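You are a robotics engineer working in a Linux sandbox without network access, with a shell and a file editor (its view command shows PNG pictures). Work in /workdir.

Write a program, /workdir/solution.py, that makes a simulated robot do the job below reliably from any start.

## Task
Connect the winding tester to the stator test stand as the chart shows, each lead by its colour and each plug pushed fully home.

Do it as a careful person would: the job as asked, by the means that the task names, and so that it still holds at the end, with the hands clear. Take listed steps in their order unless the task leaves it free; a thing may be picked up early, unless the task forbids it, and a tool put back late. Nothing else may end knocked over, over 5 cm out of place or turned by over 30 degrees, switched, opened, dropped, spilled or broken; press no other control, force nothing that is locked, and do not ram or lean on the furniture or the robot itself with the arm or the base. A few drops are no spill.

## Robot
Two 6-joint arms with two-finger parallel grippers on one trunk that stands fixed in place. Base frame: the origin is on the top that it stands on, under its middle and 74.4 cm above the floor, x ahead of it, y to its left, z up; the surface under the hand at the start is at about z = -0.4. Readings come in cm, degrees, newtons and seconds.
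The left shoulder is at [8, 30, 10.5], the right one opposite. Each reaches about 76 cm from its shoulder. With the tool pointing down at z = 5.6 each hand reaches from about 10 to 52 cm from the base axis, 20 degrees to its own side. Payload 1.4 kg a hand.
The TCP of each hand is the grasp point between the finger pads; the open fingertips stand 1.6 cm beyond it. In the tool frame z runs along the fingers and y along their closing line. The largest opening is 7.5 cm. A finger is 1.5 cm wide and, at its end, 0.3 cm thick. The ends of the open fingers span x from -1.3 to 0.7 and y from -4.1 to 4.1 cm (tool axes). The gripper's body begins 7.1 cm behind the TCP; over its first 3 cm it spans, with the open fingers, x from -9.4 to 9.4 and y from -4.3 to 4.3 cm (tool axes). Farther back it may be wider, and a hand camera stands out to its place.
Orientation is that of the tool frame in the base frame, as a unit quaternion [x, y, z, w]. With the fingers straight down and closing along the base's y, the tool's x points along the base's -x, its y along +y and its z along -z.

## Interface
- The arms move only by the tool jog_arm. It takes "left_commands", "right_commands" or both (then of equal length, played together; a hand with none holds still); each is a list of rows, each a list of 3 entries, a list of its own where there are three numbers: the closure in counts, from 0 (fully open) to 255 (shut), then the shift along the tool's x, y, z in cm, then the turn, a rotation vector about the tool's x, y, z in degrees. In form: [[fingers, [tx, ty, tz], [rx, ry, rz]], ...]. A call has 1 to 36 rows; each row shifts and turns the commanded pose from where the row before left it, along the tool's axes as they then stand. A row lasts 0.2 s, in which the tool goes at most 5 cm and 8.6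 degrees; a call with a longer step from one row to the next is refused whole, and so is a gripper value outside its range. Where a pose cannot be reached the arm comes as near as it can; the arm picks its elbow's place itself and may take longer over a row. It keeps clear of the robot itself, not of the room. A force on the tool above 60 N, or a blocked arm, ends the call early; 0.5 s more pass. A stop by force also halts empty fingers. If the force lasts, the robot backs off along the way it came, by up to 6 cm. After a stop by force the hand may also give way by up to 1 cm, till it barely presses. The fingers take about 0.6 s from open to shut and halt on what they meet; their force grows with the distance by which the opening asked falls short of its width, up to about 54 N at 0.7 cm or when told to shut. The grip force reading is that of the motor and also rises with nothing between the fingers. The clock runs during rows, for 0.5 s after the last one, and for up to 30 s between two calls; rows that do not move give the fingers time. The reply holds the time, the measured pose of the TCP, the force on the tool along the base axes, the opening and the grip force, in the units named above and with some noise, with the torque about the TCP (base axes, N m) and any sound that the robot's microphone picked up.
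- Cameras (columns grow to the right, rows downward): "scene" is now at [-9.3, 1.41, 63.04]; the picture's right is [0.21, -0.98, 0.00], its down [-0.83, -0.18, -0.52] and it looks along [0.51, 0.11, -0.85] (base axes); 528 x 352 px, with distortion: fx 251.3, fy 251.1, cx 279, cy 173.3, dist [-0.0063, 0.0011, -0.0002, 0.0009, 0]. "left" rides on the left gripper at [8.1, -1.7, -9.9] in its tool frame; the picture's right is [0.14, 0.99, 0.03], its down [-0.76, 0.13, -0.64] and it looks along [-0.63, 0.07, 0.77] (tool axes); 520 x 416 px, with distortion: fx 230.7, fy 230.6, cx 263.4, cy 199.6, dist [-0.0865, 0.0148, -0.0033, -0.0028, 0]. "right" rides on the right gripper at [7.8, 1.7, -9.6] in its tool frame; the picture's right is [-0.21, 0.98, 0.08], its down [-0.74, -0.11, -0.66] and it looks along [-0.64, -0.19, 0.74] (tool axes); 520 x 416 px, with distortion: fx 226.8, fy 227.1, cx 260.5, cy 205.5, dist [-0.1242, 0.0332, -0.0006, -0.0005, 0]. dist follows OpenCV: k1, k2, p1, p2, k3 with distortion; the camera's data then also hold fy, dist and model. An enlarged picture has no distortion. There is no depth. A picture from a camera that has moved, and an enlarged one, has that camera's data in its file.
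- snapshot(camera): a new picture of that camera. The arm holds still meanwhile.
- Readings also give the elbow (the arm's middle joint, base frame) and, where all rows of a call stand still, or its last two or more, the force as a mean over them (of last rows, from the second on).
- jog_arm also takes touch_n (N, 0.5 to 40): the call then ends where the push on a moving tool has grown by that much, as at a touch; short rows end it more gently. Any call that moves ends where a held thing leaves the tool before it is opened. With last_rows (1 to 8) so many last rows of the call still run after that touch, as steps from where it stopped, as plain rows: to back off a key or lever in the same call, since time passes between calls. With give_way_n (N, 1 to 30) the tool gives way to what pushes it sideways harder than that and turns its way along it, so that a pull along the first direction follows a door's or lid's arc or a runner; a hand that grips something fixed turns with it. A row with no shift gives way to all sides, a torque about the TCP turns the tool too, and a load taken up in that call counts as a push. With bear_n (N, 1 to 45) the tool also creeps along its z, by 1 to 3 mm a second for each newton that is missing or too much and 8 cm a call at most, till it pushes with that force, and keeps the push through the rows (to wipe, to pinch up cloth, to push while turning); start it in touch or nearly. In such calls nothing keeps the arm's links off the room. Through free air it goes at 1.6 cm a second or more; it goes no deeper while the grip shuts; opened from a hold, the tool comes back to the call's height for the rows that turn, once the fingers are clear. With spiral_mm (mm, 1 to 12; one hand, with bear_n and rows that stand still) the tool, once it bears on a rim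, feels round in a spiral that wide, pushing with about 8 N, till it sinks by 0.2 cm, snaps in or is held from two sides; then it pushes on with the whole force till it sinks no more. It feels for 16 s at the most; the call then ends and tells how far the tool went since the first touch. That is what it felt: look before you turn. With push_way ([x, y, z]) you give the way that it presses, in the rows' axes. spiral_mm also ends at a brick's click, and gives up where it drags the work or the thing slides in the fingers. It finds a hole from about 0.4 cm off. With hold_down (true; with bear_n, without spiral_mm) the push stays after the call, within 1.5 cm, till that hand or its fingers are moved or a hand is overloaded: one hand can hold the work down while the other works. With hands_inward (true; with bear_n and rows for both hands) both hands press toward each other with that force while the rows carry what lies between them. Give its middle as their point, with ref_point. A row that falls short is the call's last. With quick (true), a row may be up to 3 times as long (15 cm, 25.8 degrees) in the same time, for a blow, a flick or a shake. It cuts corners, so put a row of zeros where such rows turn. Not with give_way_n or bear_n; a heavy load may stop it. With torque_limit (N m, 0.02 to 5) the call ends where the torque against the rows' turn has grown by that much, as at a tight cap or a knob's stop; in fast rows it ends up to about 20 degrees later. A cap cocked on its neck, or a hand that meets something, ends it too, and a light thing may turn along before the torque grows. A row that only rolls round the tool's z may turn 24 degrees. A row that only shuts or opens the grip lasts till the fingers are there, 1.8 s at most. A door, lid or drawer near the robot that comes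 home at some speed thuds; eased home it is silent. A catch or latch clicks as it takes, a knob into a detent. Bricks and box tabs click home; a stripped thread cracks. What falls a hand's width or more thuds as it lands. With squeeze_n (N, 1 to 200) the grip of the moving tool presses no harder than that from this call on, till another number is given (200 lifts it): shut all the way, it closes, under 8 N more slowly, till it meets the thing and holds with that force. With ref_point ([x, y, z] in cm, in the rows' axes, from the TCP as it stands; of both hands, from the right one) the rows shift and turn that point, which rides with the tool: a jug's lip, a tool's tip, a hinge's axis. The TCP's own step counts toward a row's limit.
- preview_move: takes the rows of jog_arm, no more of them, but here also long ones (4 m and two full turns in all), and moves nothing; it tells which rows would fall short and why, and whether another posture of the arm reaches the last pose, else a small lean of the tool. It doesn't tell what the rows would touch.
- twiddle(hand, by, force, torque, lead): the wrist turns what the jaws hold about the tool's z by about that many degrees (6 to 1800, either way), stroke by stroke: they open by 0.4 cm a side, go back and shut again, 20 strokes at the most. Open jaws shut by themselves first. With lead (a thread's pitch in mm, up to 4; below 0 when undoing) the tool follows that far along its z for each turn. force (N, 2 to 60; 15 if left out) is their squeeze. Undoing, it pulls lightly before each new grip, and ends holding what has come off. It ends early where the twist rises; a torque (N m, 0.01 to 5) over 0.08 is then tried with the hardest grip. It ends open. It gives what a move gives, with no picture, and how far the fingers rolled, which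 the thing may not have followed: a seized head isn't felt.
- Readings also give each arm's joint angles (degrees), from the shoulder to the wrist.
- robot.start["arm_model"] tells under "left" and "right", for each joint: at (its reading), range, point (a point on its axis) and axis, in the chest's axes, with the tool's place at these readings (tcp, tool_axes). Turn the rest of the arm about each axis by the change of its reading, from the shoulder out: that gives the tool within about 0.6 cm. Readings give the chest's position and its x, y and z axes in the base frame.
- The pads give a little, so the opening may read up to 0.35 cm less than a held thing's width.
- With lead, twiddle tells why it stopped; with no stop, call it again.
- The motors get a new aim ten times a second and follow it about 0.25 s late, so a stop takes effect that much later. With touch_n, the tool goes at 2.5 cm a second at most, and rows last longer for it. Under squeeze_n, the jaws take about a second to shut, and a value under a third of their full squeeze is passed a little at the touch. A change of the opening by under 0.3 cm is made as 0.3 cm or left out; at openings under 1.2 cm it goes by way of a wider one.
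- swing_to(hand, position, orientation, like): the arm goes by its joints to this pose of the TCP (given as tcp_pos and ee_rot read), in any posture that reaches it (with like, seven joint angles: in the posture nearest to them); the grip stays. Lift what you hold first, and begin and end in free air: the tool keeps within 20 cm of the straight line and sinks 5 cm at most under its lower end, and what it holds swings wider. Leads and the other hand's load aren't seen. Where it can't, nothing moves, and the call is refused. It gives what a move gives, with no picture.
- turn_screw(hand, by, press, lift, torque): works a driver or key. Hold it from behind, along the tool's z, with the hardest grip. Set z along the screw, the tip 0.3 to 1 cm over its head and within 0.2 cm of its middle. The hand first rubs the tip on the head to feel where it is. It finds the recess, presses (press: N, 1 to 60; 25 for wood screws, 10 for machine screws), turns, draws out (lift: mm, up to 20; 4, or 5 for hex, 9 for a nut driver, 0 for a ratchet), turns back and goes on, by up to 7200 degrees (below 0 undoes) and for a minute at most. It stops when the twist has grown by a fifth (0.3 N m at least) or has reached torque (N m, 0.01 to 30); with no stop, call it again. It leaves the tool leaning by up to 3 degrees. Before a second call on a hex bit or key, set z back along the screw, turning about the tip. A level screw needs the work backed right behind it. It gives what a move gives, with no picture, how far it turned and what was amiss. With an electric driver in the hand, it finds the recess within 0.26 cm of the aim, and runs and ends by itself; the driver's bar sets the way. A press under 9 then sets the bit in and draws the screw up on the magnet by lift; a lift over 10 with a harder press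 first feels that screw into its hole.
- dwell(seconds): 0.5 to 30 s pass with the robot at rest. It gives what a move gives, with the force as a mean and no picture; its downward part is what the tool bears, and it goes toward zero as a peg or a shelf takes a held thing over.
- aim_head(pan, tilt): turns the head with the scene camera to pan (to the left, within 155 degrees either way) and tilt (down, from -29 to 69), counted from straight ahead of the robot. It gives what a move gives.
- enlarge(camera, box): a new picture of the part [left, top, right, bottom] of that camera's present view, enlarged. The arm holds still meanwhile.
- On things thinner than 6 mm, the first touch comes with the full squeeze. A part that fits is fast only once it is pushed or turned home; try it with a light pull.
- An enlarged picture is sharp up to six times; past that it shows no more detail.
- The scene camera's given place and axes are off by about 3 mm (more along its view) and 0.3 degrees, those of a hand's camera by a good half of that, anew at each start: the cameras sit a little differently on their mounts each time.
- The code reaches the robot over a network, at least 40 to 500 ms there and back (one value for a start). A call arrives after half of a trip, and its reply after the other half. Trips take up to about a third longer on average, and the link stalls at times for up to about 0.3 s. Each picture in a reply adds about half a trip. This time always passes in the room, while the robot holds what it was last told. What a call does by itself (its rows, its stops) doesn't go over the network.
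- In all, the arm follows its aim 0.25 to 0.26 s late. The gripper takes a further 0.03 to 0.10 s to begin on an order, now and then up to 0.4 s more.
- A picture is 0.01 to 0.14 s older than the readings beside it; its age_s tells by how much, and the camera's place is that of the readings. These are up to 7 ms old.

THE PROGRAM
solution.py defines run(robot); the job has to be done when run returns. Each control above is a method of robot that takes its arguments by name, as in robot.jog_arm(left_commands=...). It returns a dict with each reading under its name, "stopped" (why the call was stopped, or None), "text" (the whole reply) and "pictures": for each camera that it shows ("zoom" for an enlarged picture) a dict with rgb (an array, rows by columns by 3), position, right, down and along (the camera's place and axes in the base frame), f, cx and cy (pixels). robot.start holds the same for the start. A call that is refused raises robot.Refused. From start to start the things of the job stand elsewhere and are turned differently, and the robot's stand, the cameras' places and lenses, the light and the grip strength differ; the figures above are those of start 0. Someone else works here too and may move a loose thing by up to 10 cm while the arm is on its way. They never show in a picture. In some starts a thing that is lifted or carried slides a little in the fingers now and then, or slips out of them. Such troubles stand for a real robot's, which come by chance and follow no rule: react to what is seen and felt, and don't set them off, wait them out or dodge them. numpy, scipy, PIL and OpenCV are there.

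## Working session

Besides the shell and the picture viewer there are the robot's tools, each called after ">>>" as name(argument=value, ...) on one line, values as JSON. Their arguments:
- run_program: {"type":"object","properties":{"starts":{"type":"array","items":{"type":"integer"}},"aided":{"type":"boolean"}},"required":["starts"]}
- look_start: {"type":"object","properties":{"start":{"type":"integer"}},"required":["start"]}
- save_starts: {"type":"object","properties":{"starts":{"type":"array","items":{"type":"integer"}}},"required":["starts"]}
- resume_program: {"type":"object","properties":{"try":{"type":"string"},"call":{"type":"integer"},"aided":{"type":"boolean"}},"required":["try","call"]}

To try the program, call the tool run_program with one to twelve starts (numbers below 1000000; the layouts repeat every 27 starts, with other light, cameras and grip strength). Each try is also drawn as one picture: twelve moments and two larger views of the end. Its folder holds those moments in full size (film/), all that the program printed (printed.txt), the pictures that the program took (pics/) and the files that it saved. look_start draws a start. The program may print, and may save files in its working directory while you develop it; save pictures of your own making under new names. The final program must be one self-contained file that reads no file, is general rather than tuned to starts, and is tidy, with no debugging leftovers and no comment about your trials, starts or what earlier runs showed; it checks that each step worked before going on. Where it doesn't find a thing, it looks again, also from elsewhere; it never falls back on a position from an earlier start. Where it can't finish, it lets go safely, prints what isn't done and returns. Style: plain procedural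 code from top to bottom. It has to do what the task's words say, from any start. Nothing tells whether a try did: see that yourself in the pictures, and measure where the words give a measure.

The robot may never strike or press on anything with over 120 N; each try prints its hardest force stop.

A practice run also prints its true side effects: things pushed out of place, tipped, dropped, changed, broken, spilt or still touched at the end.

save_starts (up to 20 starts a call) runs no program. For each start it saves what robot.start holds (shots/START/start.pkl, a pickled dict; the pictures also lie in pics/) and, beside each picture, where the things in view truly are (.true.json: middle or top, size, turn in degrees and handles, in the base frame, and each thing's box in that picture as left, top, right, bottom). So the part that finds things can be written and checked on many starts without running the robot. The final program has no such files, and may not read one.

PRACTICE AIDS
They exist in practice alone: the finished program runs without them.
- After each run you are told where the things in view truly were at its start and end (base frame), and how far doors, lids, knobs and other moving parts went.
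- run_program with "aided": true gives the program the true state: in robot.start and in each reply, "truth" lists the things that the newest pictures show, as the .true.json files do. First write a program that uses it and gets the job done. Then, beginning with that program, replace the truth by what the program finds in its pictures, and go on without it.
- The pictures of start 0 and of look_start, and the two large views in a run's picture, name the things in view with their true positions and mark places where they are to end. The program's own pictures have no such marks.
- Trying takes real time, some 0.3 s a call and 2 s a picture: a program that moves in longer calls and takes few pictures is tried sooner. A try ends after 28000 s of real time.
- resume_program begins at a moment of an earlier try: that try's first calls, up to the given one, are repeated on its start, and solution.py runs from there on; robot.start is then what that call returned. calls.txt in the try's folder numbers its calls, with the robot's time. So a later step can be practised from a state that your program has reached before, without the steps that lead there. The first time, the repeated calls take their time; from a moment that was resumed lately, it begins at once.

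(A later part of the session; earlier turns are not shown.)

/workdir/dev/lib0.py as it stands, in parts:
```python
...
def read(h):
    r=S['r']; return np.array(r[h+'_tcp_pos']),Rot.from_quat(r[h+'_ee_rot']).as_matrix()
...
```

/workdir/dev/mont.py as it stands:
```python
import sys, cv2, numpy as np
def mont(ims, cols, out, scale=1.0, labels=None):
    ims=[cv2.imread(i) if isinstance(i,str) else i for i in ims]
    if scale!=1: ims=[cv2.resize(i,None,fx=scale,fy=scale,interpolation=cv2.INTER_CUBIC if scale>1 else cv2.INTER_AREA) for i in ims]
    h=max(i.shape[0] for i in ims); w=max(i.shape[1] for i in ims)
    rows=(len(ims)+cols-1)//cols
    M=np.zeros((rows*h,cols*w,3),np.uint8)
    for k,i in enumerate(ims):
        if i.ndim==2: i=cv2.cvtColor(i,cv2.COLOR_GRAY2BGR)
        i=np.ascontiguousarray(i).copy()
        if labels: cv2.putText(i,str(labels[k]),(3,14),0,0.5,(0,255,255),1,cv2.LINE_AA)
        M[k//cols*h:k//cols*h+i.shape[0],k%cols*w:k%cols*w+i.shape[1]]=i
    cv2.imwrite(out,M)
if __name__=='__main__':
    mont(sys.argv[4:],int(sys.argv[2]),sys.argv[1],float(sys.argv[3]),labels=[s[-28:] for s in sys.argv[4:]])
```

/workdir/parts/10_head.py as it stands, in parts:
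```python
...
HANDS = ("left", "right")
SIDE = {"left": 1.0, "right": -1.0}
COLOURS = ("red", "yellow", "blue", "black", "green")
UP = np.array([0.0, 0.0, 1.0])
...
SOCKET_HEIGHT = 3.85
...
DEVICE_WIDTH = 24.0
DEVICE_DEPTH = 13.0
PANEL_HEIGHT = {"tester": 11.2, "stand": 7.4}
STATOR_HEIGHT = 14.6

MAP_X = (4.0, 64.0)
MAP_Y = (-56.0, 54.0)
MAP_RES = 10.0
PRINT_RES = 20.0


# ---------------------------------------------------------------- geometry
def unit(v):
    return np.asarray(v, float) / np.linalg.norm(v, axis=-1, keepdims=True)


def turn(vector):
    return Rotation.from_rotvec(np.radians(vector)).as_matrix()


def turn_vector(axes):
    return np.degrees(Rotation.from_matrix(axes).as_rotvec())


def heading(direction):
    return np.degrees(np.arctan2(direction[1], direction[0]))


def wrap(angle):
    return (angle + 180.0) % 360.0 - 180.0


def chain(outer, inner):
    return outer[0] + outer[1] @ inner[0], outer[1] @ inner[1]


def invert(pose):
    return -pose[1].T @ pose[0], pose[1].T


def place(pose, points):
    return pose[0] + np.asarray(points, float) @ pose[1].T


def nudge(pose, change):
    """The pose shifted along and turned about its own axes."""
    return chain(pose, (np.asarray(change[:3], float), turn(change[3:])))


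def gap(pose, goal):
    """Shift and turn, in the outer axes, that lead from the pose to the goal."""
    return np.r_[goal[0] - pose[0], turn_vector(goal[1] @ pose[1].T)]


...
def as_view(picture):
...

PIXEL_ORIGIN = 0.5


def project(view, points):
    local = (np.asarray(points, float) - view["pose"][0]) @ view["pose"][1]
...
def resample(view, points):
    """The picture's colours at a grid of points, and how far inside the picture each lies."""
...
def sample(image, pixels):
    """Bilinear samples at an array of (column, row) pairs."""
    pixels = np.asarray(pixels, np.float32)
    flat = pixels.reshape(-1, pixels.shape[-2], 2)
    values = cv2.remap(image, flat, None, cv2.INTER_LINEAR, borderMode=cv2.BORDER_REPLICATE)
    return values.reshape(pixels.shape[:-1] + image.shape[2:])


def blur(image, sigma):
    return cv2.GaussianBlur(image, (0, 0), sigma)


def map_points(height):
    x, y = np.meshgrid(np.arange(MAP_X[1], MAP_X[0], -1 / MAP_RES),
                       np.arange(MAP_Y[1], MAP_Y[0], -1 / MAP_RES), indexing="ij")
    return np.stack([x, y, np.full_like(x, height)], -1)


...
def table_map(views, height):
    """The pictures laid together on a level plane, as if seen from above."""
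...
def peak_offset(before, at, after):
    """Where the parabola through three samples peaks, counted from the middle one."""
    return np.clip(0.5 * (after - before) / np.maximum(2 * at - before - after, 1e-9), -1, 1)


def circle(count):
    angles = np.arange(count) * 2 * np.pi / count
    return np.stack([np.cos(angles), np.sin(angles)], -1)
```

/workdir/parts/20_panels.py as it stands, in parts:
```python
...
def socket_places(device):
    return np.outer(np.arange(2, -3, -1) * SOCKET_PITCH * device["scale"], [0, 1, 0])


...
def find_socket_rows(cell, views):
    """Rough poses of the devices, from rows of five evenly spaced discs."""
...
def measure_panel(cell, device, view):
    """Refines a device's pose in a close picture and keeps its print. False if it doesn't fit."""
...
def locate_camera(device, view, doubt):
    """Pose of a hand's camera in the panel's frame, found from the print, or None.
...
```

```bash
cd /workdir && cat > parts/30_plugs.py <<'E'
# ---------------------------------------------------------------- the plugs
# A plug's frame lies in the middle of its body: x toward the pin, z up.

def tints(image):
    """Red over green, blue over green and brightness, all as logarithms."""
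    red, green, blue = np.moveaxis(np.log(np.asarray(image, np.float32) + 8), -1, 0)
    return np.stack([red - green, blue - green, np.maximum(red, np.maximum(green, blue))], -1)


def likeness(image, colour):
    """From 0 to 1, how much each pixel looks like a lead of that colour."""
    tint = tints(image)
    off = np.linalg.norm(tint[..., :2], axis=-1)
    if colour == "black":
        bench = np.percentile(tint[..., 2], 75)
        return np.clip((bench - tint[..., 2] - 0.45) / 0.3, 0, 1) * np.clip((0.45 - off) / 0.2, 0, 1)
    wanted = np.array(TINTS[colour], np.float32)
    share = tint[..., :2] @ wanted / (wanted @ wanted)
    aligned = share * np.linalg.norm(wanted) / (off + 1e-6)
    return np.clip((share - 0.45) / 0.25, 0, 1) * np.clip((aligned - 0.8) / 0.08, 0, 1)


def plug_stencil(yaw, res):
    """Weights that answer to a plug seen from above: body and tail on, all round it off."""
    x, y = np.mgrid[4.4:-4.41:-1 / res, 4.4:-4.41:-1 / res]
    along, across, _ = np.moveaxis(np.stack([x, y, 0 * x], -1) @ turn([0, 0, yaw]), -1, 0)
    across = np.abs(across)
    parts = [(1.0, (np.abs(along) < 1.4) & (across < 0.55)),
             (-0.7, (np.abs(along) < 1.8) & (np.abs(across - 1.45) < 0.25)),
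             (-0.6, (np.abs(along - 2.75) < 0.45) & (across < 0.7)),
             (-0.4, (np.abs(along + 3.1) < 0.5) & (np.abs(across - 1.0) < 0.35)),
             (0.3, (np.abs(along + 2.9) < 0.7) & (across < 0.17))]
    return sum(weight * part / part.sum() for weight, part in parts).astype(np.float32)


def plug_candidates(shown, height):
    """Likely poses of plugs in a map of one colour, the best first."""
    small = blur(shown, 1.0)[::2, ::2]
    yaws = np.arange(0, 360, 10)
    scores = np.array([cv2.filter2D(small, -1, plug_stencil(yaw, MAP_RES / 2)) for yaw in yaws])
    best = scores.max(0)
    peaks = np.argwhere((best == ndimage.maximum_filter(best, 11)) & (best > 0.55))
    peaks = sorted(map(tuple, peaks), key=lambda peak: -best[peak])
    points = map_points(height)[::2, ::2]
    return [(best[peak], (points[peak], turn([0, 0, yaws[scores[:, peak[0], peak[1]].argmax()]])))
            for peak in peaks]


def plug_cloud(scale):
    """Points on the rounded corners of a plug's body."""
    ways = [way for way in itertools.product((0, 0.3, 0.62, 1), repeat=3) if max(way) == 1]
    corner = PLUG_HALF - PLUG_ROUNDING + PLUG_ROUNDING * unit(ways)
    return scale * np.concatenate([corner * signs for signs in itertools.product((-1, 1), repeat=3)])


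def outline(view, pose, cloud):
    """Points of a convex body that lie on its outline in the picture, and the outward normals there."""
    pixels = project(view, place(pose, cloud))
    hull = cv2.convexHull(pixels.astype(np.float32), returnPoints=False).ravel()
    hull = np.r_[hull, hull[0]]
    sides = np.diff(pixels[hull], axis=0)
    along = np.r_[0, np.cumsum(np.linalg.norm(sides, axis=1))]
    spots = (np.arange(96) + 0.5) / 96 * along[-1]
    points = np.stack([np.interp(spots, along, values) for values in cloud[hull].T], -1)
    return points, unit(sides[np.searchsorted(along, spots) - 1][:, ::-1] * [1, -1])


def fill(view, points):
    """The pixels that the hull of these points covers."""
    mask = np.zeros(view["image"].shape[:2], np.float32)
    return cv2.fillConvexPoly(mask, cv2.convexHull(project(view, points).round().astype(np.int32)), 1.0)


def find_edges(view, shown, pixels, normals, reach, width):
    """Where the colour ends along each normal, and how clearly."""
    steps = np.arange(-reach - width, reach + width, 0.5)
    spots = pixels[:, None] + normals[:, None] * steps[:, None]
    window = np.r_[np.ones(round(2 * width)), 0, -np.ones(round(2 * width))] / round(2 * width)
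    drop = ndimage.correlate1d(sample(shown, spots), window, axis=1)
    slope = np.linalg.norm(ndimage.gaussian_filter1d(sample(view["image"], spots), 1.6, axis=1, order=1), axis=-1)
    score = np.clip(drop, 0, 1) ** 2 * np.sqrt(slope) * np.clip(1.2 - 0.5 * np.abs(steps) / reach, 0, 1)
    best = np.clip((score * (np.abs(steps) <= reach)).argmax(1), 3, len(steps) - 4)
    each = np.arange(len(pixels))
    best += np.argmax([slope[each, best + k] for k in range(-2, 3)], axis=0) - 2
    return steps[best] + 0.5 * peak_offset(*(slope[each, best + k] for k in (-1, 0, 1))), drop[each, best]


def fit_plug(cell, view, colour, guess, doubt, search):
    """The plug's pose from its outline, and the share of the outline that fits.

    doubt tells how far the guess may be off along and about its own axes;
    the plug is sought up to search cm from it."""
    cloud = plug_cloud(cell["scale"])
    shown = likeness(blur(view["image"], 1.0), colour)
    per_cm = view["f"][0] / ((guess[0] - view["pose"][0]) @ view["pose"][1][:, 2])
    body = fill(view, place(guess, cloud))
    if per_cm < 0 or body.sum() < (0.8 * per_cm) ** 2:
        return guess, 0.0
    rim = fill(view, place(guess, cloud + 0.3 * np.sign(cloud))) - body
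    left, top, wide, high = cv2.boundingRect((body + rim).astype(np.uint8))
    stencil = (body / body.sum() - 0.7 * rim / max(rim.sum(), 1))[top:top + high, left:left + wide]
    far = round(search * per_cm)
    area = np.pad(shown, far)[top:top + high + 2 * far, left:left + wide + 2 * far]
    away = np.hypot(*np.mgrid[-far:far + 1, -far:far + 1]) / far
    shift = np.array(cv2.minMaxLoc(cv2.matchTemplate(area, stencil, cv2.TM_CCORR) - 0.1 * away ** 2)[3]) - far
    change = np.zeros(6)
    for reach in (None, 0.35, 0.2, 0.12, 0.08):
        points, normals = outline(view, nudge(guess, change), cloud)
        pixels = project(view, place(nudge(guess, change), points))
        if reach is None:
            offsets, clear, noise = normals @ shift, np.ones(len(points)), 0.3
        else:
            offsets, clear = find_edges(view, shown, pixels, normals, max(reach * per_cm, 2), max(0.1 * per_cm, 2))
            noise = max(reach / 4, 0.5 / per_cm)
        weight = np.clip((clear - 0.12) / 0.25, 0, 1)

        def errors(change):
            moved = project(view, place(nudge(guess, change), points)) - pixels
            return ((moved * normals).sum(1) - offsets) / per_cm / noise

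        def misfit(change):
            error = errors(change)
            return np.r_[0.5 * weight * np.sign(error) * np.sqrt(np.log1p(error ** 2)), change / doubt]

        change = least_squares(misfit, change, x_scale=[0.1, 0.1, 0.1, 3, 3, 3], max_nfev=15).x
    keep("fit", view=view, colour=colour, guess=guess, doubt=doubt, search=search, scale=cell["scale"], pose=nudge(guess, change), edges=pixels + normals * offsets[:, None], weight=weight)  #DBG
    return nudge(guess, change), np.mean(weight * (np.abs(errors(change)) < 2))


E
python3 - <<'E'
import re
p='/workdir/parts/10_head.py'; s=open(p).read()
s=s.replace('\nPIXEL_ORIGIN = 0.5\n\n','')
s=s.replace('STATOR_HEIGHT = 14.6\n','''STATOR_HEIGHT = 14.6
PLUG_HALF = np.array([1.6, 0.72, 0.72])
PLUG_ROUNDING = 0.28
PIN_LENGTH = 1.8
RELIEF_LENGTH = 1.2
''')
s=s.replace('PRINT_RES = 20.0\n','PRINT_RES = 20.0\nPIXEL_ORIGIN = 0.5\n')
s=s.replace('UP = np','TINTS = {"red": (1.05, -0.1), "yellow": (0.17, -1.2), "blue": (-0.45, 0.55), "green": (-0.8, -0.55)}\nUP = np')
open(p,'w').write(s)
E
cat > dev/pre.py <<'E'
import pickle,sys,json,os,glob,time
sys.path.insert(0,'/workdir/dev')
import numpy as np, cv2
from mont import mont
np.set_printoptions(precision=2,suppress=True,linewidth=200)
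STAT={}; VERB=[True]; KEPT=[]
def note(*a):
    if VERB[0]: print(*a)
def keep(kind,**k): KEPT.append(dict(k,kind=kind))
for f in sorted(glob.glob('/workdir/parts/*.py')): exec(compile(open(f).read(),f,'exec'))
def bgr(im): return np.ascontiguousarray(np.clip(im,0,255).astype(np.uint8)[...,::-1])
def draw_fit(k,size=240,span=3.2,gain=1.0):
    v=k['view']; c=project(v,k['pose'][0]); per=v['f'][0]/((k['pose'][0]-v['pose'][0])@v['pose'][1][:,2]); z=size/(2*span*per)
    M=np.array([[z,0,size/2-z*c[0]],[0,z,size/2-z*c[1]]])
    im=bgr(255*(np.clip(cv2.warpAffine(v['image'],M,(size,size),flags=cv2.INTER_CUBIC),0,255)/255)**gain); T=lambda p:tuple(((np.asarray(p)*z+M[:,2])*16).round().astype(int).tolist())
    pts,_=outline(v,k['pose'],plug_cloud(k['scale']))
    for p in project(v,place(k['pose'],pts)): cv2.circle(im,T(p),8,(255,255,255),-1,cv2.LINE_AA,4)
    for p,w in zip(k['edges'],k['weight']):
        if w>.3: cv2.circle(im,T(p),8,(255,0,255),-1,cv2.LINE_AA,4)
    cv2.circle(im,T(project(v,place(k['pose'],[(PLUG_HALF[0]+PIN_LENGTH)*k['scale'],0,0]))),32,(255,255,0),1,cv2.LINE_AA,4)
    return im
def load_run(d):
    K=pickle.load(open(d+'/kept.pkl','rb'))
    return K
def with_image(d,v):
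    if 'image' not in v: v['image']=cv2.imread(glob.glob(f"{d}/pics/{v['id']:03d}_*.png")[0])[...,::-1].astype(np.float32)
    return v
E
cat > dev/b5.py <<'E'
exec(open('/workdir/dev/pre.py').read())
VERB[0]=False
ims=[];labs=[]
for s in (0,1,3,4,5,7,9,10,11,14,22,23):
    L=pickle.load(open(f'runs/005_start{s}/log.pkl','rb'))
    views=[as_view(e[3]) for e in L if e[1]=='tile']
    cell={'table':-.55}
    D=find_socket_rows(cell,views)
    measure_panel(cell,D['stand'],[as_view(l[3]) for l in L if l[1]=='stand'][0]); cell['scale']=D['stand']['scale']
    T=[e[5] for e in L if e[1]=='scene'][0]
    T=T['things'] if isinstance(T,dict) else T
    im,seen=table_map(views,0.15); t0=time.time(); out=[]
    for c in COLOURS:
        tr=np.array([t['centre'] for t in T if t['name']==c+' plug'])
        o=[]
        for i,(sc,pose) in enumerate(plug_candidates(likeness(blur(im,1),c)*seen,.15)[:4]):
            v=max(views,key=lambda v:resample(v,pose[0][None,None])[1].item())
            p,q=fit_plug(cell,v,c,pose,[.5,.5,.02,3,3,10],.5)
            e=np.linalg.norm(tr[:,:2]-p[0][:2],axis=1).min()
            o.append(f"{sc:.2f}/{q:.2f}"+('' if e<1.5 else 'X'))
            if s in (3,4,9) and i<2: ims.append(draw_fit(KEPT[-1],150,4)); labs.append(f'{s} {q:.2f}')
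        out.append(' '.join(o))
    print(s,' | '.join(out),round(time.time()-t0,1))
mont(ims,10,'view/m1.png',1,labs)
E
python3 dev/b5.py
```

```text
0 1.29/0.88 1.28/0.91 0.83/0.54X 0.82/0.28X | 1.27/0.90 1.25/0.88 0.67/0.28X 0.66/0.30X | 1.24/0.91 1.22/0.85 | 1.26/0.85 1.26/0.76 1.25/0.36X 1.01/0.34X | 1.26/0.86 1.26/0.91 2.1
1 1.28/0.90 1.21/0.91 0.86/0.25X 0.83/0.27X | 1.27/0.87 1.27/0.89 0.78/0.32X 0.77/0.30X | 1.25/0.90 1.24/0.92 0.68/0.01X | 1.24/0.85 1.24/0.72 1.05/0.36X 1.05/0.33X | 1.27/0.85 1.25/0.89 0.58/0.32X 0.56/0.33X 2.1
3 1.27/0.78 1.26/0.91 0.69/0.05X 0.68/0.25X | 1.29/0.88 1.25/0.70 0.91/0.05X 0.89/0.21X | 1.28/0.90 1.26/0.90 1.14/0.55 0.56/0.30X | 1.27/0.90 1.19/0.87 1.07/0.40X 1.03/0.40X | 1.27/0.91 1.26/0.84 0.97/0.50X 0.95/0.40X 2.1
4 1.29/0.90 1.28/0.87 0.78/0.25X 0.71/0.30X | 1.28/0.85 1.28/0.90 0.75/0.30X 0.68/0.30X | 1.25/0.91 1.24/0.89 | 1.28/0.80 1.23/0.90 1.23/0.35X 1.05/0.38X | 1.25/0.92 1.24/0.89 2.0
5 1.28/0.84 1.24/0.84 0.66/0.31X 0.62/0.31X | 1.13/0.85 1.06/0.81 | 1.27/0.91 1.26/0.86 0.57/0.33X | 1.29/0.79 1.25/0.36X 1.09/0.44 1.02/0.32X | 1.21/0.79 1.18/0.80 1.9
7 1.23/0.86 1.22/0.90 | 1.21/0.90 1.20/0.88 0.55/0.31X | 1.23/0.86 1.22/0.89 | 1.27/0.55 1.24/0.71 0.98/0.35X 0.97/0.33X | 1.27/0.86 1.23/0.88 1.8
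9 1.28/0.88 1.28/0.90 0.65/0.30X 0.64/0.31X | 1.27/0.76 1.26/0.90 0.75/0.24X 0.67/0.29X | 1.26/0.91 1.21/0.86 | 1.27/0.90 1.25/0.86 1.04/0.33X 1.04/0.35X | 1.26/0.89 1.24/0.84 0.59/0.31X 0.58/0.33X 2.0
10 1.26/0.91 1.22/0.91 0.59/0.30X 0.58/0.29X | 1.28/0.89 1.02/0.25 0.86/0.31X 0.74/0.30X | 1.29/0.91 1.25/0.89 0.62/0.03X 0.61/0.27X | 1.24/0.90 1.15/0.83 1.03/0.54X 1.01/0.32X | 1.26/0.81 1.25/0.88 0.64/0.02X 0.61/0.30X 2.1
11 1.29/0.88 1.28/0.91 0.69/0.33X 0.69/0.31X | 1.29/0.86 1.29/0.84 0.83/0.06X 0.80/0.29X | 1.26/0.92 1.22/0.84 0.60/0.33X 0.58/0.26X | 1.23/0.83 1.12/0.88 1.06/0.35X 1.05/0.30X | 1.27/0.86 1.25/0.90 0.68/0.26X 0.68/0.26X 2.0
14 1.27/0.86 1.25/0.90 0.67/0.25X 0.66/0.32X | 1.27/0.86 1.21/0.45 0.66/0.30X 0.61/0.29X | 1.27/0.84 1.22/0.90 0.61/0.29X | 1.27/0.82 1.27/0.86 1.23/0.36X 1.17/0.27X | 1.27/0.84 1.24/0.91 0.65/0.23X 0.63/0.34X 2.0
22 1.27/0.90 1.26/0.84 0.69/0.28X 0.67/0.32X | 1.28/0.91 1.25/0.72 0.81/0.31X 0.79/0.31X | 1.23/0.88 1.21/0.92 | 1.25/0.74 1.25/0.85 1.17/0.42X 1.05/0.31X | 1.26/0.91 1.25/0.83 0.76/0.04X 0.71/0.30X 2.0
23 1.29/0.87 1.25/0.88 0.70/0.32X 0.69/0.31X | 1.28/0.88 1.27/0.90 0.68/0.30X 0.66/0.33X | 1.28/0.90 1.23/0.89 0.61/0.27X 0.59/0.32X | 1.22/0.86 1.15/0.21X 1.14/0.83 1.12/0.49X | 1.27/0.86 1.24/0.92 0.72/0.30X 0.71/0.36X 2.1
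```

View /workdir/view/m1.png

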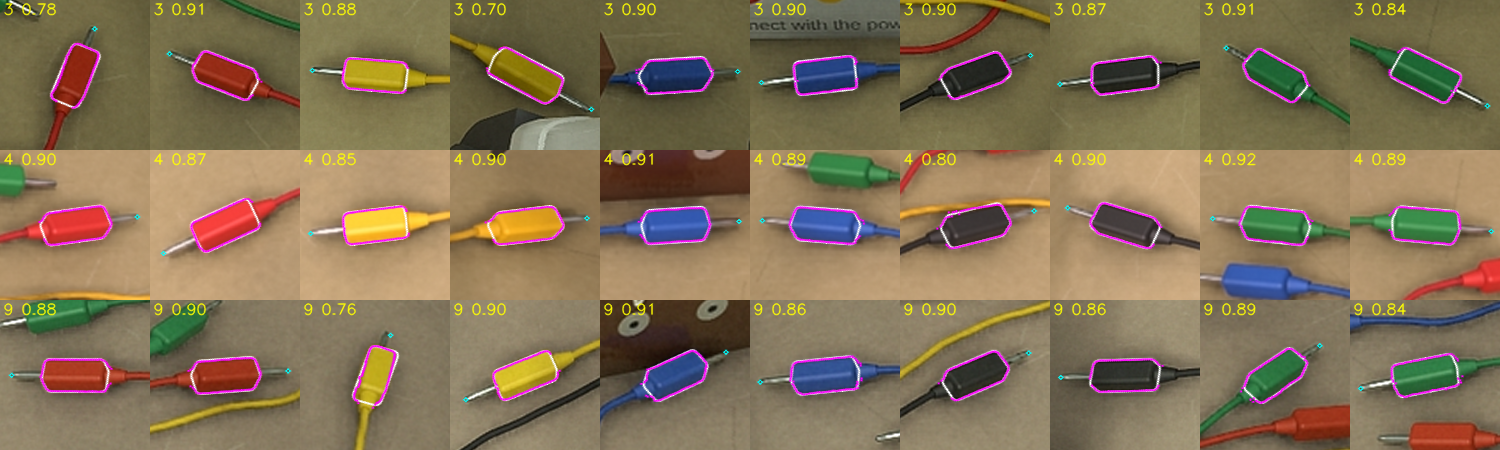

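```bash
cd /workdir && cat > parts/40_arms.py <<'E'
# ---------------------------------------------------------------- the arms
# Each arm has the maker's model, in which rows are commanded, and a fitted one,
# which tells where the hand truly is among the things that the head camera has seen.

def read_pose(reply, hand):
    return np.array(reply[f"{hand}_tcp_pos"], float), Rotation.from_quat(reply[f"{hand}_ee_rot"]).as_matrix()


def new_arm(start, hand):
    given = start["arm_model"][hand]
    chest = np.array(start["chest position"], float), np.array(start["chest axes"], float).T
    moving = np.linalg.norm(given["axis"], axis=1) > 0.5
    tool = np.array(given["tcp"], float), Rotation.from_matrix(np.transpose(given["tool_axes"])).as_matrix()
    model = {"at": np.array(given["at"])[moving], "range": np.array(given["range"])[moving],
             "points": place(chest, given["point"])[moving],
             "axes": unit(np.array(given["axis"])[moving] @ chest[1].T), "tool": chain(chest, tool)}
    return {"model": model, "fitted": model, "moving": moving, "sightings": [],
            "mount": chain(invert(read_pose(start, hand)), as_view(start["pictures"][hand])["pose"]),
            "aim": model["at"], "lead": np.outer([-1, 1], FRICTION), "gauged": False,
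            "opening": FULL_OPENING, "held": None}


def forward(model, joints):
    """For rows of joint angles: the tool's positions, its axes, and their change with each joint."""
    joints = np.atleast_2d(joints)
    position, axes = np.zeros((len(joints), 3)), np.eye(3)
    anchors, hinges = [], []
    for axis, point, angles in zip(model["axes"], model["points"], (joints - model["at"]).T):
        anchors.append(position + axes @ point)
        axes = axes @ turn(np.outer(angles, axis))
        hinges.append(axes @ axis)
        position = anchors[-1] - axes @ point
    position, axes = chain((position, axes), model["tool"])
    shifts = np.radians(np.cross(hinges, position - np.array(anchors)))
    return position, axes, np.concatenate([shifts, hinges], -1).transpose(1, 2, 0)


def pose_at(model, joints):
    position, axes, _ = forward(model, joints)
    return position[0], axes[0]


def solve(model, poses):
    """Joint angles for a list of tool poses, and how many degrees each keeps from the joints' limits."""
    positions, axes = np.array([pose[0] for pose in poses]), np.array([pose[1] for pose in poses])
    joints = np.tile(model["at"], (len(poses), 1))
    low, high = model["range"].T
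    for _ in range(30):
        position, turned, rates = forward(model, joints)
        error = np.c_[positions - position, turn_vector(axes @ turned.transpose(0, 2, 1))]
        if np.abs(error).max() < 1e-3:
            break
        back = rates.transpose(0, 2, 1)
        step = np.linalg.solve(back @ rates + 1e-4 * np.eye(6), back @ error[..., None])[..., 0]
        joints = joints + step / np.maximum(np.abs(step).max(1, keepdims=True) / 20, 1)
        joints = np.c_[np.clip(joints, low, high)[:, :5], wrap(joints[:, 5])]
    room = np.minimum(joints - low, high - joints).min(1)
    return joints, np.where(np.abs(error).max(1) < 0.05, room, -90.0)


def read_joints(cell, hand):
    """The joint readings, sharpened by the finer reading of the tool's position."""
    arm = cell[hand]
    joints = np.array(cell["reply"][f"{hand}_joint angles"], float)[arm["moving"]]
    position, _, rates = forward(arm["model"], joints)
    return joints + np.linalg.pinv(rates[0, :3]) @ (read_pose(cell["reply"], hand)[0] - position[0])


def tool_pose(cell, hand):
    return pose_at(cell[hand]["fitted"], read_joints(cell, hand))


def hand_axes(yaw, tilt, lean=0.0):
    """Fingers down, their sloping side facing yaw, their tips swung forward by tilt and leftward by lean."""
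    return turn([0, 0, yaw]) @ turn([lean, 0, 0]) @ turn([0, 180 - tilt, 0])


def add_sighting(cell, hand, camera):
    """Refits the arm's model to one more sighting of where its camera truly is."""
    arm = cell[hand]
    arm["sightings"].append((read_joints(cell, hand), chain(camera, invert(arm["mount"]))))
    joints, tools = zip(*arm["sightings"])

    def fitted(errors):
        model, shift = arm["model"], errors[6:9]
        return {**model, "at": model["at"] - errors[:6], "points": model["points"] + shift,
                "tool": nudge((model["tool"][0] + shift, model["tool"][1]), errors[9:])}

    def misfit(errors):
        position, axes, _ = forward(fitted(errors), joints)
        shifts = np.array([tool[0] for tool in tools]) - position
        turns = turn_vector(np.array([tool[1] for tool in tools]) @ axes.transpose(0, 2, 1))
        return np.r_[np.arcsinh(np.r_[shifts / 0.15, turns / 0.4]).ravel(), errors / ARM_DOUBT]

    fit = least_squares(misfit, np.zeros(15))
    note("arm fit", hand, fit.x, fit.cost)  #DBG
    arm["fitted"] = fitted(fit.x)


def drive(cell, hand, path, pace=3.0, rest=0):
    """Leads the arm's aim through these joint angles at pace cm a row. False if the robot stopped it."""
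    arm = cell[hand]
    corners = [arm["aim"], *path]
    aims = [arm["aim"]]
    for first, last in zip(corners, corners[1:]):
        fine = np.linspace(first, last, 60)
        position, axes, _ = forward(arm["model"], fine)
        turns = np.linalg.norm(turn_vector(axes[1:] @ axes[:-1].transpose(0, 2, 1)), axis=1)
        cost = np.r_[0, np.cumsum(np.maximum(np.linalg.norm(np.diff(position, axis=0), axis=1) / pace,
                                             turns / min(7.5, 3 * pace)) + 1e-9)]
        marks = np.linspace(0, cost[-1], int(np.ceil(cost[-1])) + 1)[1:]
        aims.extend(first + np.outer(np.interp(marks, cost, np.linspace(0, 1, 60)), last - first))
    poses = list(zip(*forward(arm["model"], aims + [aims[-1]] * rest)[:2]))
    closure = round(255 * (1 - arm["opening"] / FULL_OPENING))
    steps = [chain(invert(before), after) for before, after in zip(poses, poses[1:])]
    rows = [[closure, shift.round(6).tolist(), turn_vector(axes).round(6).tolist()] for shift, axes in steps]
    for first in range(0, len(rows), 36):
        cell["reply"] = cell["robot"].jog_arm(**{f"{hand}_commands": rows[first:first + 36]})
        if cell["reply"]["stopped"]:
            note("STOPPED", hand, cell["reply"]["stopped"])  #DBG
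            arm.update(aim=read_joints(cell, hand), gauged=False)
            return False
    arm["aim"] = aims[-1]
    return True


def set_fingers(cell, hand, opening):
    """Opens or shuts the fingers and tells the width that they come to."""
    cell[hand]["opening"] = opening
    drive(cell, hand, [], rest=4)
    return cell["reply"][f"{hand}_width"]


def leads(arm, ways):
    """How far the aim has to run ahead of each joint that is to turn this way (-1, 0 or 1)."""
    return arm["lead"].mean(0) + ways * (arm["lead"][1] - arm["lead"][0]) / 2


def move(cell, hand, path, pace=3.0):
    """Like drive, but makes up for the joints' friction."""
    corners = np.array([read_joints(cell, hand), *path])
    ways = np.clip(np.diff(corners, axis=0) / 0.3, -1, 1)
    aims = [joints + leads(cell[hand], 0.85 * way)
            for first, last, way in zip(corners, corners[1:], ways) for joints in (first, last)]
    return drive(cell, hand, aims, pace, rest=2)


def settle(cell, hand, goal, within, tries=4):
    """Creeps up on these joint angles till no joint leaves the tool off by more than within cm."""
    arm = cell[hand]
    levers = np.maximum(np.linalg.norm(forward(arm["model"], goal)[2][0, :3], axis=0), 0.1)
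    for _ in range(tries):
        before = read_joints(cell, hand)
        ways = np.sign(goal - before) * (np.abs(goal - before) * levers > within)
        if not ways.any():
            break
        aim = np.where(ways, goal, before) + leads(arm, ways)
        if not drive(cell, hand, [before + leads(arm, 0), aim], rest=3):
            break
        ahead = aim - read_joints(cell, hand)
        note("  settle", hand, goal - before, "->", goal - read_joints(cell, hand), "lead", ahead)  #DBG
        for row, way in enumerate((-1, 1)):
            learnt = np.clip(ahead, way * FRICTION - 1.0, way * FRICTION + 1.0)
            arm["lead"][row] += np.where(ways == way, 0.8 * (learnt - arm["lead"][row]), 0)


def gauge(cell, hand):
    """Rocks all joints in free air to learn their friction and where the robot's aim lies."""
    arm = cell[hand]
    middle, rock = arm["aim"], 4.0 * np.array([1, 1, -1, 1, 1, 1])
    behind = []
    for way in (1, -1):
        if not drive(cell, hand, [middle - way * rock / 2, middle + way * rock], pace=1.0, rest=3):
            return
        behind.append(arm["aim"] - read_joints(cell, hand))
    arm.update(aim=arm["aim"] - np.mean(behind, axis=0), gauged=True,
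               lead=np.outer([-1, 1], np.abs(behind[0] - behind[1]) / 2))
    note("gauge", hand, np.mean(behind, axis=0), arm["lead"][1])  #DBG


# ---------------------------------------------------------------- keeping clear

def hand_cloud(arm, opening):
    """Points on the fingers, the gripper's body, its motor and its camera, in the tool's frame."""
    points = []
    for up in np.arange(0, 6.7, 1.1):
        ahead = np.interp(up, *FINGER_SLOPE)
        points += [(FINGER_CORNER[0] - along, side * (opening / 2 + 0.3 + 0.33 * up), FINGER_CORNER[2] - up)
                   for along in (0, ahead / 2, ahead) for side in (-1, 1)]
    points += itertools.product((-9.4, -6, -3, 0), (-4.6, 0, 4.6), (-5.5, -9.5))
    points += [(3.3 * x - 4.4, 3.3 * y, z) for x, y in circle(6) for z in (-14, -20)]
    points += list(place(arm["mount"], list(itertools.product((-1.6, 1.6), (-1.6, 1.6), (0, -2.6)))))
    return np.array(points, float)


def device_boxes(device):
    """Boxes (pose, low corner, high corner) that hold a device."""
    boxes = [([0, -DEVICE_WIDTH / 2, 0], [DEVICE_DEPTH, DEVICE_WIDTH / 2, PANEL_HEIGHT[device["kind"]]])]
    if device["kind"] == "stand":
        boxes += [([1.0, -10, 0], [DEVICE_DEPTH, 10, 10]), ([3.5, -6.5, 0], [DEVICE_DEPTH, 6.5, STATOR_HEIGHT])]
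    return [(device["pose"], *((np.array(box) - SOCKET_HEIGHT * UP) * device["scale"])) for box in boxes]


def box_distance(box, points):
    local = place(invert(box[0]), points)
    beyond = np.maximum(box[1] - local, local - box[2])
    return np.linalg.norm(np.maximum(beyond, 0), axis=-1) + np.minimum(beyond.max(-1), 0)


def room_at(cell, points):
    """How far points are from the devices, the trunk and the arms' feet."""
    distances = [box_distance(box, points) for device in cell["devices"].values() for box in device_boxes(device)]
    distances.append(np.linalg.norm(points[..., :2], axis=-1) - 7.0)
    for hand in HANDS:
        foot = cell[hand]["model"]["points"][0]
        distances.append(np.maximum(np.linalg.norm((points - foot)[..., :2], axis=-1) - 6.5, points[..., 2] - 16))
    return np.min(distances, axis=0)


def clearance(cell, hand, joints, opening):
    """For rows of joint angles, how near the hand and its plug come to anything but the bench."""
    arm = cell[hand]
    cloud = hand_cloud(arm, opening)
    if arm["held"]:
        cloud = np.r_[cloud, place(arm["held"], [[PLUG_HALF[0] + PIN_LENGTH, 0, 0]])]
    position, axes, _ = forward(arm["fitted"], joints)
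    return room_at(cell, position[:, None] + cloud @ axes.transpose(0, 2, 1)).min(1)


def shifted(pose, shift):
    return pose[0] + shift, pose[1]


def travel(cell, hand, goal, pace=3.5):
    """Takes the tool to a pose, on the lowest way that keeps clear. False if it didn't get there."""
    arm = cell[hand]
    here, now = tool_pose(cell, hand), read_joints(cell, hand)
    best = -np.inf, None
    for rise, back in ((0, 0), (3, 0), (2, 4), (7, 0), (6, 7), (12, 0), (12, 7), (18, 0)):
        top = min(here[0][2], goal[0][2]) + rise
        vias = [shifted(pose, [-back, 0, max(top - pose[0][2], 0)]) for pose in (here, goal)] if rise else []
        path, room = solve(arm["fitted"], vias + [goal])
        if room.min() < 0:
            continue
        fine = np.concatenate([np.linspace(first, last, 25) for first, last in zip([now, *path], path)])
        clear = clearance(cell, hand, fine, arm["opening"])
        heights = forward(arm["fitted"], fine)[0][:, 2]
        spare = min(clear.min() - min(2.5, clear[0], clear[-1]),
                    heights.min() - min(cell["table"] + 6, heights[0], heights[-1]))
        if spare > best[0]:
            best = spare, path
        if spare > -0.3:
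            break
    return best[0] > -2.0 and move(cell, hand, best[1], pace)


def glide(cell, hand, goal, pace=1.5, within=None):
    """Takes the tool to a pose in a straight line. False if it didn't get there."""
    here = tool_pose(cell, hand)
    change = gap(here, goal)
    count = int(np.linalg.norm(change[:3]) // 5) + 1
    path, room = solve(cell[hand]["fitted"], [(here[0] + share * change[:3], turn(share * change[3:]) @ here[1])
                                              for share in np.arange(1, count + 1) / count])
    if room.min() < 0 or not move(cell, hand, path, pace):
        return False
    if within:
        settle(cell, hand, path[-1], within, 2)
    return True


def park(cell, hand):
    """Takes a hand up and out of the head camera's view of the work."""
    goal = np.array(PARKED) * [1, SIDE[hand], 1], hand_axes(25 * SIDE[hand], 10)
    if np.linalg.norm(tool_pose(cell, hand)[0] - goal[0]) > 5:
        travel(cell, hand, goal, 4.5)
    if not cell[hand]["gauged"]:
        gauge(cell, hand)


E
python3 - <<'E'
p='/workdir/parts/10_head.py'; s=open(p).read()
s=s.replace('MAP_X =','''FULL_OPENING = 7.5
FINGER_CORNER = np.array([0.5, 0.0, 1.5])
FINGER_SLOPE = ((0, 1.33, 3.1, 4.9, 5.64, 6.2, 6.6), (1.13, 2.43, 4.3, 5.93, 6.9, 8.2, 9.9))
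FRICTION = np.array([0.45, 1.15, 1.0, 0.5, 0.5, 0.5])
STIFFNESS = np.radians([80.0, 80.0, 80.0, 18.0, 18.0, 10.0])
ARM_DOUBT = np.array([1.0, 1.0, 1.0, 2.5, 2.0, 2.5, 0.5, 0.4, 0.4, 0.15, 0.15, 0.15, 0.7, 0.7, 0.7])
PARKED = (23.0, 39.0, 24.0)
PLUGGING_TILT = 40.0

MAP_X =''',1)
open(p,'w').write(s)
E
cat > parts/50_looking.py <<'E'
# ---------------------------------------------------------------- looking

def snapshot(cell, camera):
    view = as_view(cell["robot"].snapshot(camera=camera)["pictures"][camera])
    view["id"] = STAT["calls"]  #DBG
    if camera in HANDS:
        view["pose"] = chain(tool_pose(cell, camera), cell[camera]["mount"])
    cell["lenses"][camera] = view
    return view


def close_up(cell, camera, point, span):
    """An enlarged picture that shows span cm from side to side round a point."""
    lens = cell["lenses"][camera]
    if camera in HANDS:
        lens = {**lens, "pose": chain(tool_pose(cell, camera), cell[camera]["mount"])}
    size = np.array(lens["image"].shape[1::-1])
    depth = max((point - lens["pose"][0]) @ lens["pose"][1][:, 2], 1.0)
    box = np.ceil(size * np.clip(span * lens["f"][0] / depth / size[0], 1 / 6, 0.9))
    corner = np.clip(project(lens, point) - box / 2, 0, size - box).round()
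    reply = cell["robot"].enlarge(camera=camera, box=np.r_[corner, corner + box].astype(int).tolist())
    view = as_view(reply["pictures"]["zoom"])
    view["id"] = STAT["calls"]  #DBG
    return {**view, "pose": lens["pose"]}


def scan_bench(cell):
    """Enlarged pictures of the head camera that together show the whole work place."""
    return [close_up(cell, "scene", np.array([x, y, cell["table"]]), 52) for x in (43, 19) for y in (32, 0, -32)]


def survey_devices(cell, views):
    """Finds both devices in the head camera's pictures. False if one is missing."""
    found = find_socket_rows(cell, views)
    for kind, device in found.items():
        if measure_panel(cell, device, close_up(cell, "scene", device["pose"][0] + UP, 31)):
            cell["devices"][kind] = device
    if len(cell["devices"]) < 2:
        return False
    cell["scale"] = np.mean([device["scale"] for device in cell["devices"].values()])
    return True


def calibrate(cell, hand, device):
    """Shows a panel to the hand's camera from several sides, to learn where the hand truly is."""
    arm = cell[hand]
    arm["opening"] = FULL_OPENING
    for back, aside, up, yaw, tilt in ((11, 0, 9, 0, 20), (10, 6, 5, -25, 25), (10, -6, 5, 25, 25), (7, 0, 4, 0, 38)):
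        if travel(cell, hand, chain(device["pose"], (np.array([-back, aside, up]), hand_axes(yaw, tilt)))):
            camera = locate_camera(device, snapshot(cell, hand), 1.5 if arm["sightings"] else 5.0)
            note("sighting", hand, camera is not None, STAT)  #DBG
            if camera:
                add_sighting(cell, hand, chain(device["pose"], camera))
    return len(arm["sightings"]) > 1


E
cat > dev/prelude.py <<'E'
import pickle as _pk, time as _tm, traceback as _tb
np.set_printoptions(precision=2,suppress=True,linewidth=250)
STAT={'calls':0}; _KEPT=[]; _ST={'t':0.0,'truth':{}}
def _fmt(a): return f'{a:.2f}' if isinstance(a,(float,np.floating)) else str(a)
def note(*a):
    _ST['f'].write(f"[{STAT['calls']} {_ST['t']:.0f}s] "+' '.join(_fmt(x) for x in a)+'\n'); _ST['f'].flush()
def _slim(x):
    if isinstance(x,dict): return {k:_slim(v) for k,v in x.items() if k!='image'}
    return x
def keep(kind,**k): _KEPT.append(dict(_slim(k),kind=kind,call=STAT['calls']))
class _Proxy:
    def __init__(s,r): s._r=r; s.start=r.start; s.Refused=r.Refused
    def __getattr__(s,n):
        def f(**k):
            STAT['calls']+=1
            o=getattr(s._r,n)(**k); _ST['t']=o.get('time_s',_ST['t'])
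            T=o.get('truth')
            if T and o.get('pictures'): _ST['truth']=T['things'] if isinstance(T,dict) else T
            return o
        return f
_run=run
def run(robot):
    _ST['f']=open('log.txt','w'); t=_tm.time()
    try: _run(_Proxy(robot))
    except Exception: note(_tb.format_exc()); print(_tb.format_exc()[-600:])
    note('END real',_tm.time()-t,'cpu',_tm.process_time())
    _pk.dump(_KEPT,open('kept.pkl','wb'))
E
cat > dev/build.py <<'E'
import sys,glob
mode=sys.argv[1] if len(sys.argv)>1 else 'dev'
s=''.join(open(f).read() for f in sorted(glob.glob('/workdir/parts/*.py')))
if mode=='final': s=''.join(l for l in s.splitlines(True) if not l.rstrip().endswith('#DBG')).rstrip()+'\n'
else:
    if mode!='dev': s+=open(mode).read()
    s+=open('/workdir/dev/prelude.py').read()
compile(s,'solution.py','exec'); open('/workdir/solution.py','w').write(s); print(mode,len(s.splitlines()),'lines')
E
cat > dev/e6.py <<'E'
def setup(robot):
    cell={'robot':robot,'reply':robot.start,'table':-0.55,'devices':{},'lenses':{c:as_view(p) for c,p in robot.start['pictures'].items()}}
    for h in HANDS: cell[h]=new_arm(robot.start,h)
    for h in HANDS: park(cell,h)
    robot.aim_head(pan=0,tilt=55); snapshot(cell,'scene')
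    views=scan_bench(cell); survey_devices(cell,views)
    return cell
def xfind(cell,colour):
    views=scan_bench(cell); z=cell['table']+PLUG_HALF[2]*cell['scale']
    im,seen=table_map(views,z); out=[]
    for sc,pose in plug_candidates(likeness(blur(im,1),colour)*seen,z)[:4]:
        v=max(views,key=lambda v:resample(v,pose[0][None,None])[1].item())
        p,q=fit_plug(cell,v,colour,pose,[.5,.5,.02,3,3,10],.5)
        if q>.6: out.append(p)
    return out
def grip_pose(cell,flip,tilt,along,up):
    axes=hand_axes(flip,tilt)
    return np.array([along,0,up-PLUG_HALF[2]*cell['scale']])-axes@FINGER_CORNER,axes
def level(p): return p[0],turn([0,0,heading(p[1][:,0])])
def xtake(cell,h,colour,plug,grip):
    arm=cell[h]; arm['opening']=4.0
    note('travel',travel(cell,h,shifted(chain(level(plug),grip),5*UP)))
    plug,q=fit_plug(cell,close_up(cell,h,plug[0],11),colour,level(plug),[1,1,1,2,2,5],2.0); note('hover',plug[0],turn_vector(plug[1]),q)
    glide(cell,h,shifted(chain(level(plug),grip),1.8*UP),within=.15)
    plug,q=fit_plug(cell,close_up(cell,h,plug[0],8),colour,level(plug),[.4,.4,.4,2,2,3],.8); note('low',plug[0],turn_vector(plug[1]),q)
    arm['opening']=2.8
    glide(cell,h,chain(level(plug),grip),.7,within=.06)
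    rel=chain(invert(tool_pose(cell,h)),level(plug)); note('rel',rel[0],invert(grip)[0],cell['reply'][h+'_contact_force'])
    fit_plug(cell,close_up(cell,h,plug[0],6),colour,level(plug),[.4,.4,.4,2,2,3],.8)
    note('width',set_fingers(cell,h,0)); arm['held']=invert(grip)
    glide(cell,h,shifted(tool_pose(cell,h),5*UP))
    return xheld(cell,h,colour)
def xheld(cell,h,colour):
    arm=cell[h]; tool=tool_pose(cell,h); g=chain(tool,arm['held'])
    p,q=fit_plug(cell,close_up(cell,h,g[0],5),colour,g,[.4,.3,.3,1,6,1],.6)
    arm['held']=chain(invert(tool),p); note('held',arm['held'][0],turn_vector(hand_axes(0,40)@arm['held'][1]),q)
def run(robot):
    cell=setup(robot)
    for h,k in (('left','tester'),('right','stand')):
        calibrate(cell,h,cell['devices'][k]); park(cell,h)
    for h,k,colour,idx in (('right','stand','red',1),('left','tester','red',0)):
        o=HANDS[h=='left']; dev=cell['devices'][k]; arm=cell[h]
        plug=max(xfind(cell,colour),key=lambda p:p[0][1]*SIDE[h]); note('plug',plug[0],heading(plug[1][:,0]))
        grip=grip_pose(cell,0,0,-.5,.4)
        note(solve(arm['fitted'],[chain(level(plug),grip)]))
        xtake(cell,h,colour,plug,grip)
        spot=np.array([31 if h=='right' else 33,-22 if h=='right' else 20,plug[0][2]]),turn([0,0,SIDE[h]*10])
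        travel(cell,h,shifted(chain(spot,grip),4*UP)); glide(cell,h,chain(spot,grip),within=.1)
        set_fingers(cell,h,3); glide(cell,h,shifted(tool_pose(cell,h),5*UP)); arm['held']=None; park(cell,h)
        plug=max(xfind(cell,colour),key=lambda p:p[0][1]*SIDE[h]); note('plug',plug[0],heading(plug[1][:,0]))
        xtake(cell,h,colour,plug,grip_pose(cell,0,40,-.4,.1))
        sock=socket_places(dev)[idx]; L=(PLUG_HALF[0]+PIN_LENGTH)*cell['scale']
        want=lambda back:chain((sock-[L+back,0,0],np.eye(3)),invert(arm['held']))
        travel(cell,h,chain(dev['pose'],want(3)))
        note('side',travel(cell,o,chain(dev['pose'],(sock+[-11,13*SIDE[o],4],hand_axes(-60*SIDE[o],35)))))
        for back in (1.5,.5,.4,.3,.3):
            xheld(cell,h,colour)
            cam=locate_camera(dev,snapshot(cell,h),1.0); note('cam',STAT)
            tool=tool_pose(cell,h)
            if cam is not None: panel=chain(chain(tool,arm['mount']),invert(cam))
            else: panel=dev['pose']
            rel=chain(invert(panel),chain(tool,arm['held'])); note('tip',place(rel,[L,0,0])-sock,turn_vector(rel[1]),'panel',gap(dev['pose'],panel))
            close_up(cell,o,place(dev['pose'],sock-[2,0,0]),10)
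            q=solve(arm['fitted'],[chain(panel,want(back))])[0][0]
            settle(cell,h,q,.03)
        q0=read_joints(cell,h)
        for back,F in ((0,0),(-.3,0),(-.6,0),(-1,0),(-1.4,0),(-1.8,0),(-1.8,2),(-1.8,4),(-1.8,6),(-1.8,8),(-1.8,10),(-1.8,13)):
            q=solve(arm['fitted'],[chain(panel,want(back))])[0][0]
            p,R,J=forward(arm['fitted'],q); f=panel[1][:,0]*F
            tau=np.degrees(J[0,:3].T@f)/100+J[0,3:].T@np.cross(R[0]@arm['held'][0],f)/100
            drive(cell,h,[q+leads(arm,np.clip((q-q0)/.1,-1,1))+tau/STIFFNESS],pace=.5,rest=3)
            rel=chain(invert(panel),chain(tool_pose(cell,h),arm['held']))
            note('push',back,F,place(rel,[L,0,0])-sock,turn_vector(rel[1]),cell['reply'].get(h+'_mean force'),cell['reply'].get('sound'),[l for l in cell['reply']['text'].splitlines() if not l.startswith(('left','right','chest','head','time'))])
            close_up(cell,o,place(dev['pose'],sock-[2,0,0]),10)
        snapshot(cell,o)
        drive(cell,h,[read_joints(cell,h)+leads(arm,0)],pace=1,rest=2)
        set_fingers(cell,h,2.8); arm['held']=None
        glide(cell,h,shifted(tool_pose(cell,h),5*UP-2*panel[1][:,0]))
        close_up(cell,o,place(dev['pose'],sock-[2,0,0]),10)
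        park(cell,h); park(cell,o)
        close_up(cell,'scene',place(dev['pose'],sock),10)
E
python3 dev/build.py dev/e6.py
```

```text
dev/e6.py 915 lines
```

>>> run_program(starts=[0])

```text
start 0: the program ran to its end; ended at 317 s after 250 calls; force stops 0; side effects: none; picture: runs/009_start0/film.png
truly, at the start (base frame, cm): red test lead middle [29.7, -1.5, -0.1]; red plug middle [34.5, 23.6, 0.3], turned -155.0 degrees; red plug middle [26.2, -25.6, 0.3], turned -178.0 degrees; yellow test lead middle [20.8, 9.6, -0.1]; yellow plug middle [22.6, 35.0, 0.3], turned -155.0 degrees; yellow plug middle [21.7, -16.2, 0.3], turned -84.0 degrees; blue test lead middle [39.2, 8.8, -0.1]; blue plug middle [42.8, 34.1, 0.3], turned -35.0 degrees; blue plug middle [36.9, -16.9, 0.3], turned -52.0 degrees; black test lead middle [24.5, 2.0, -0.1]; black plug middle [28.8, 26.2, 0.3], turned -85.0 degrees; black plug middle [13.9, -19.6, 0.3], turned -178.0 degrees; green test lead middle [34.1, -6.0, 0.0]; green plug middle [42.7, 18.6, 0.3], turned -144.0 degrees; green plug middle [28.9, -30.7, 0.3], turned -22.0 degrees; stator test stand middle [46.5, -19.6, 6.7], turned -96.0 degrees
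truly, at the end (base frame, cm): red test lead middle [32.7, 8.3, 0.0]; red plug middle [46.3, 23.3, 0.3], turned -177.0 degrees; red plug middle [38.3, -14.2, 1.3], turned 71.0 degrees; yellow test lead middle [20.8, 9.6, -0.1]; yellow plug middle [22.6, 35.0, 0.3], turned -156.0 degrees; yellow plug middle [21.7, -16.2, 0.3], turned -84.0 degrees; blue test lead middle [39.2, 8.8, -0.1]; blue plug middle [42.8, 34.1, 0.3], turned -35.0 degrees; blue plug middle [36.9, -16.9, 0.3], turned 58.0 degrees; black test lead middle [24.7, 2.7, -0.1]; black plug middle [28.6, 27.6, 0.3], turned -176.0 degrees; black plug middle [13.7, -19.8, 0.3], turned 172.0 degrees; green test lead middle [33.7, -6.1, 0.0]; green plug middle [42.6, 18.4, 0.3], turned -144.0 degrees; winding tester middle [52.3, 11.3, 5.1], turned -108.0 degrees; phase separator middle [35.5, 53.1, 4.6], turned -98.0 degrees
```

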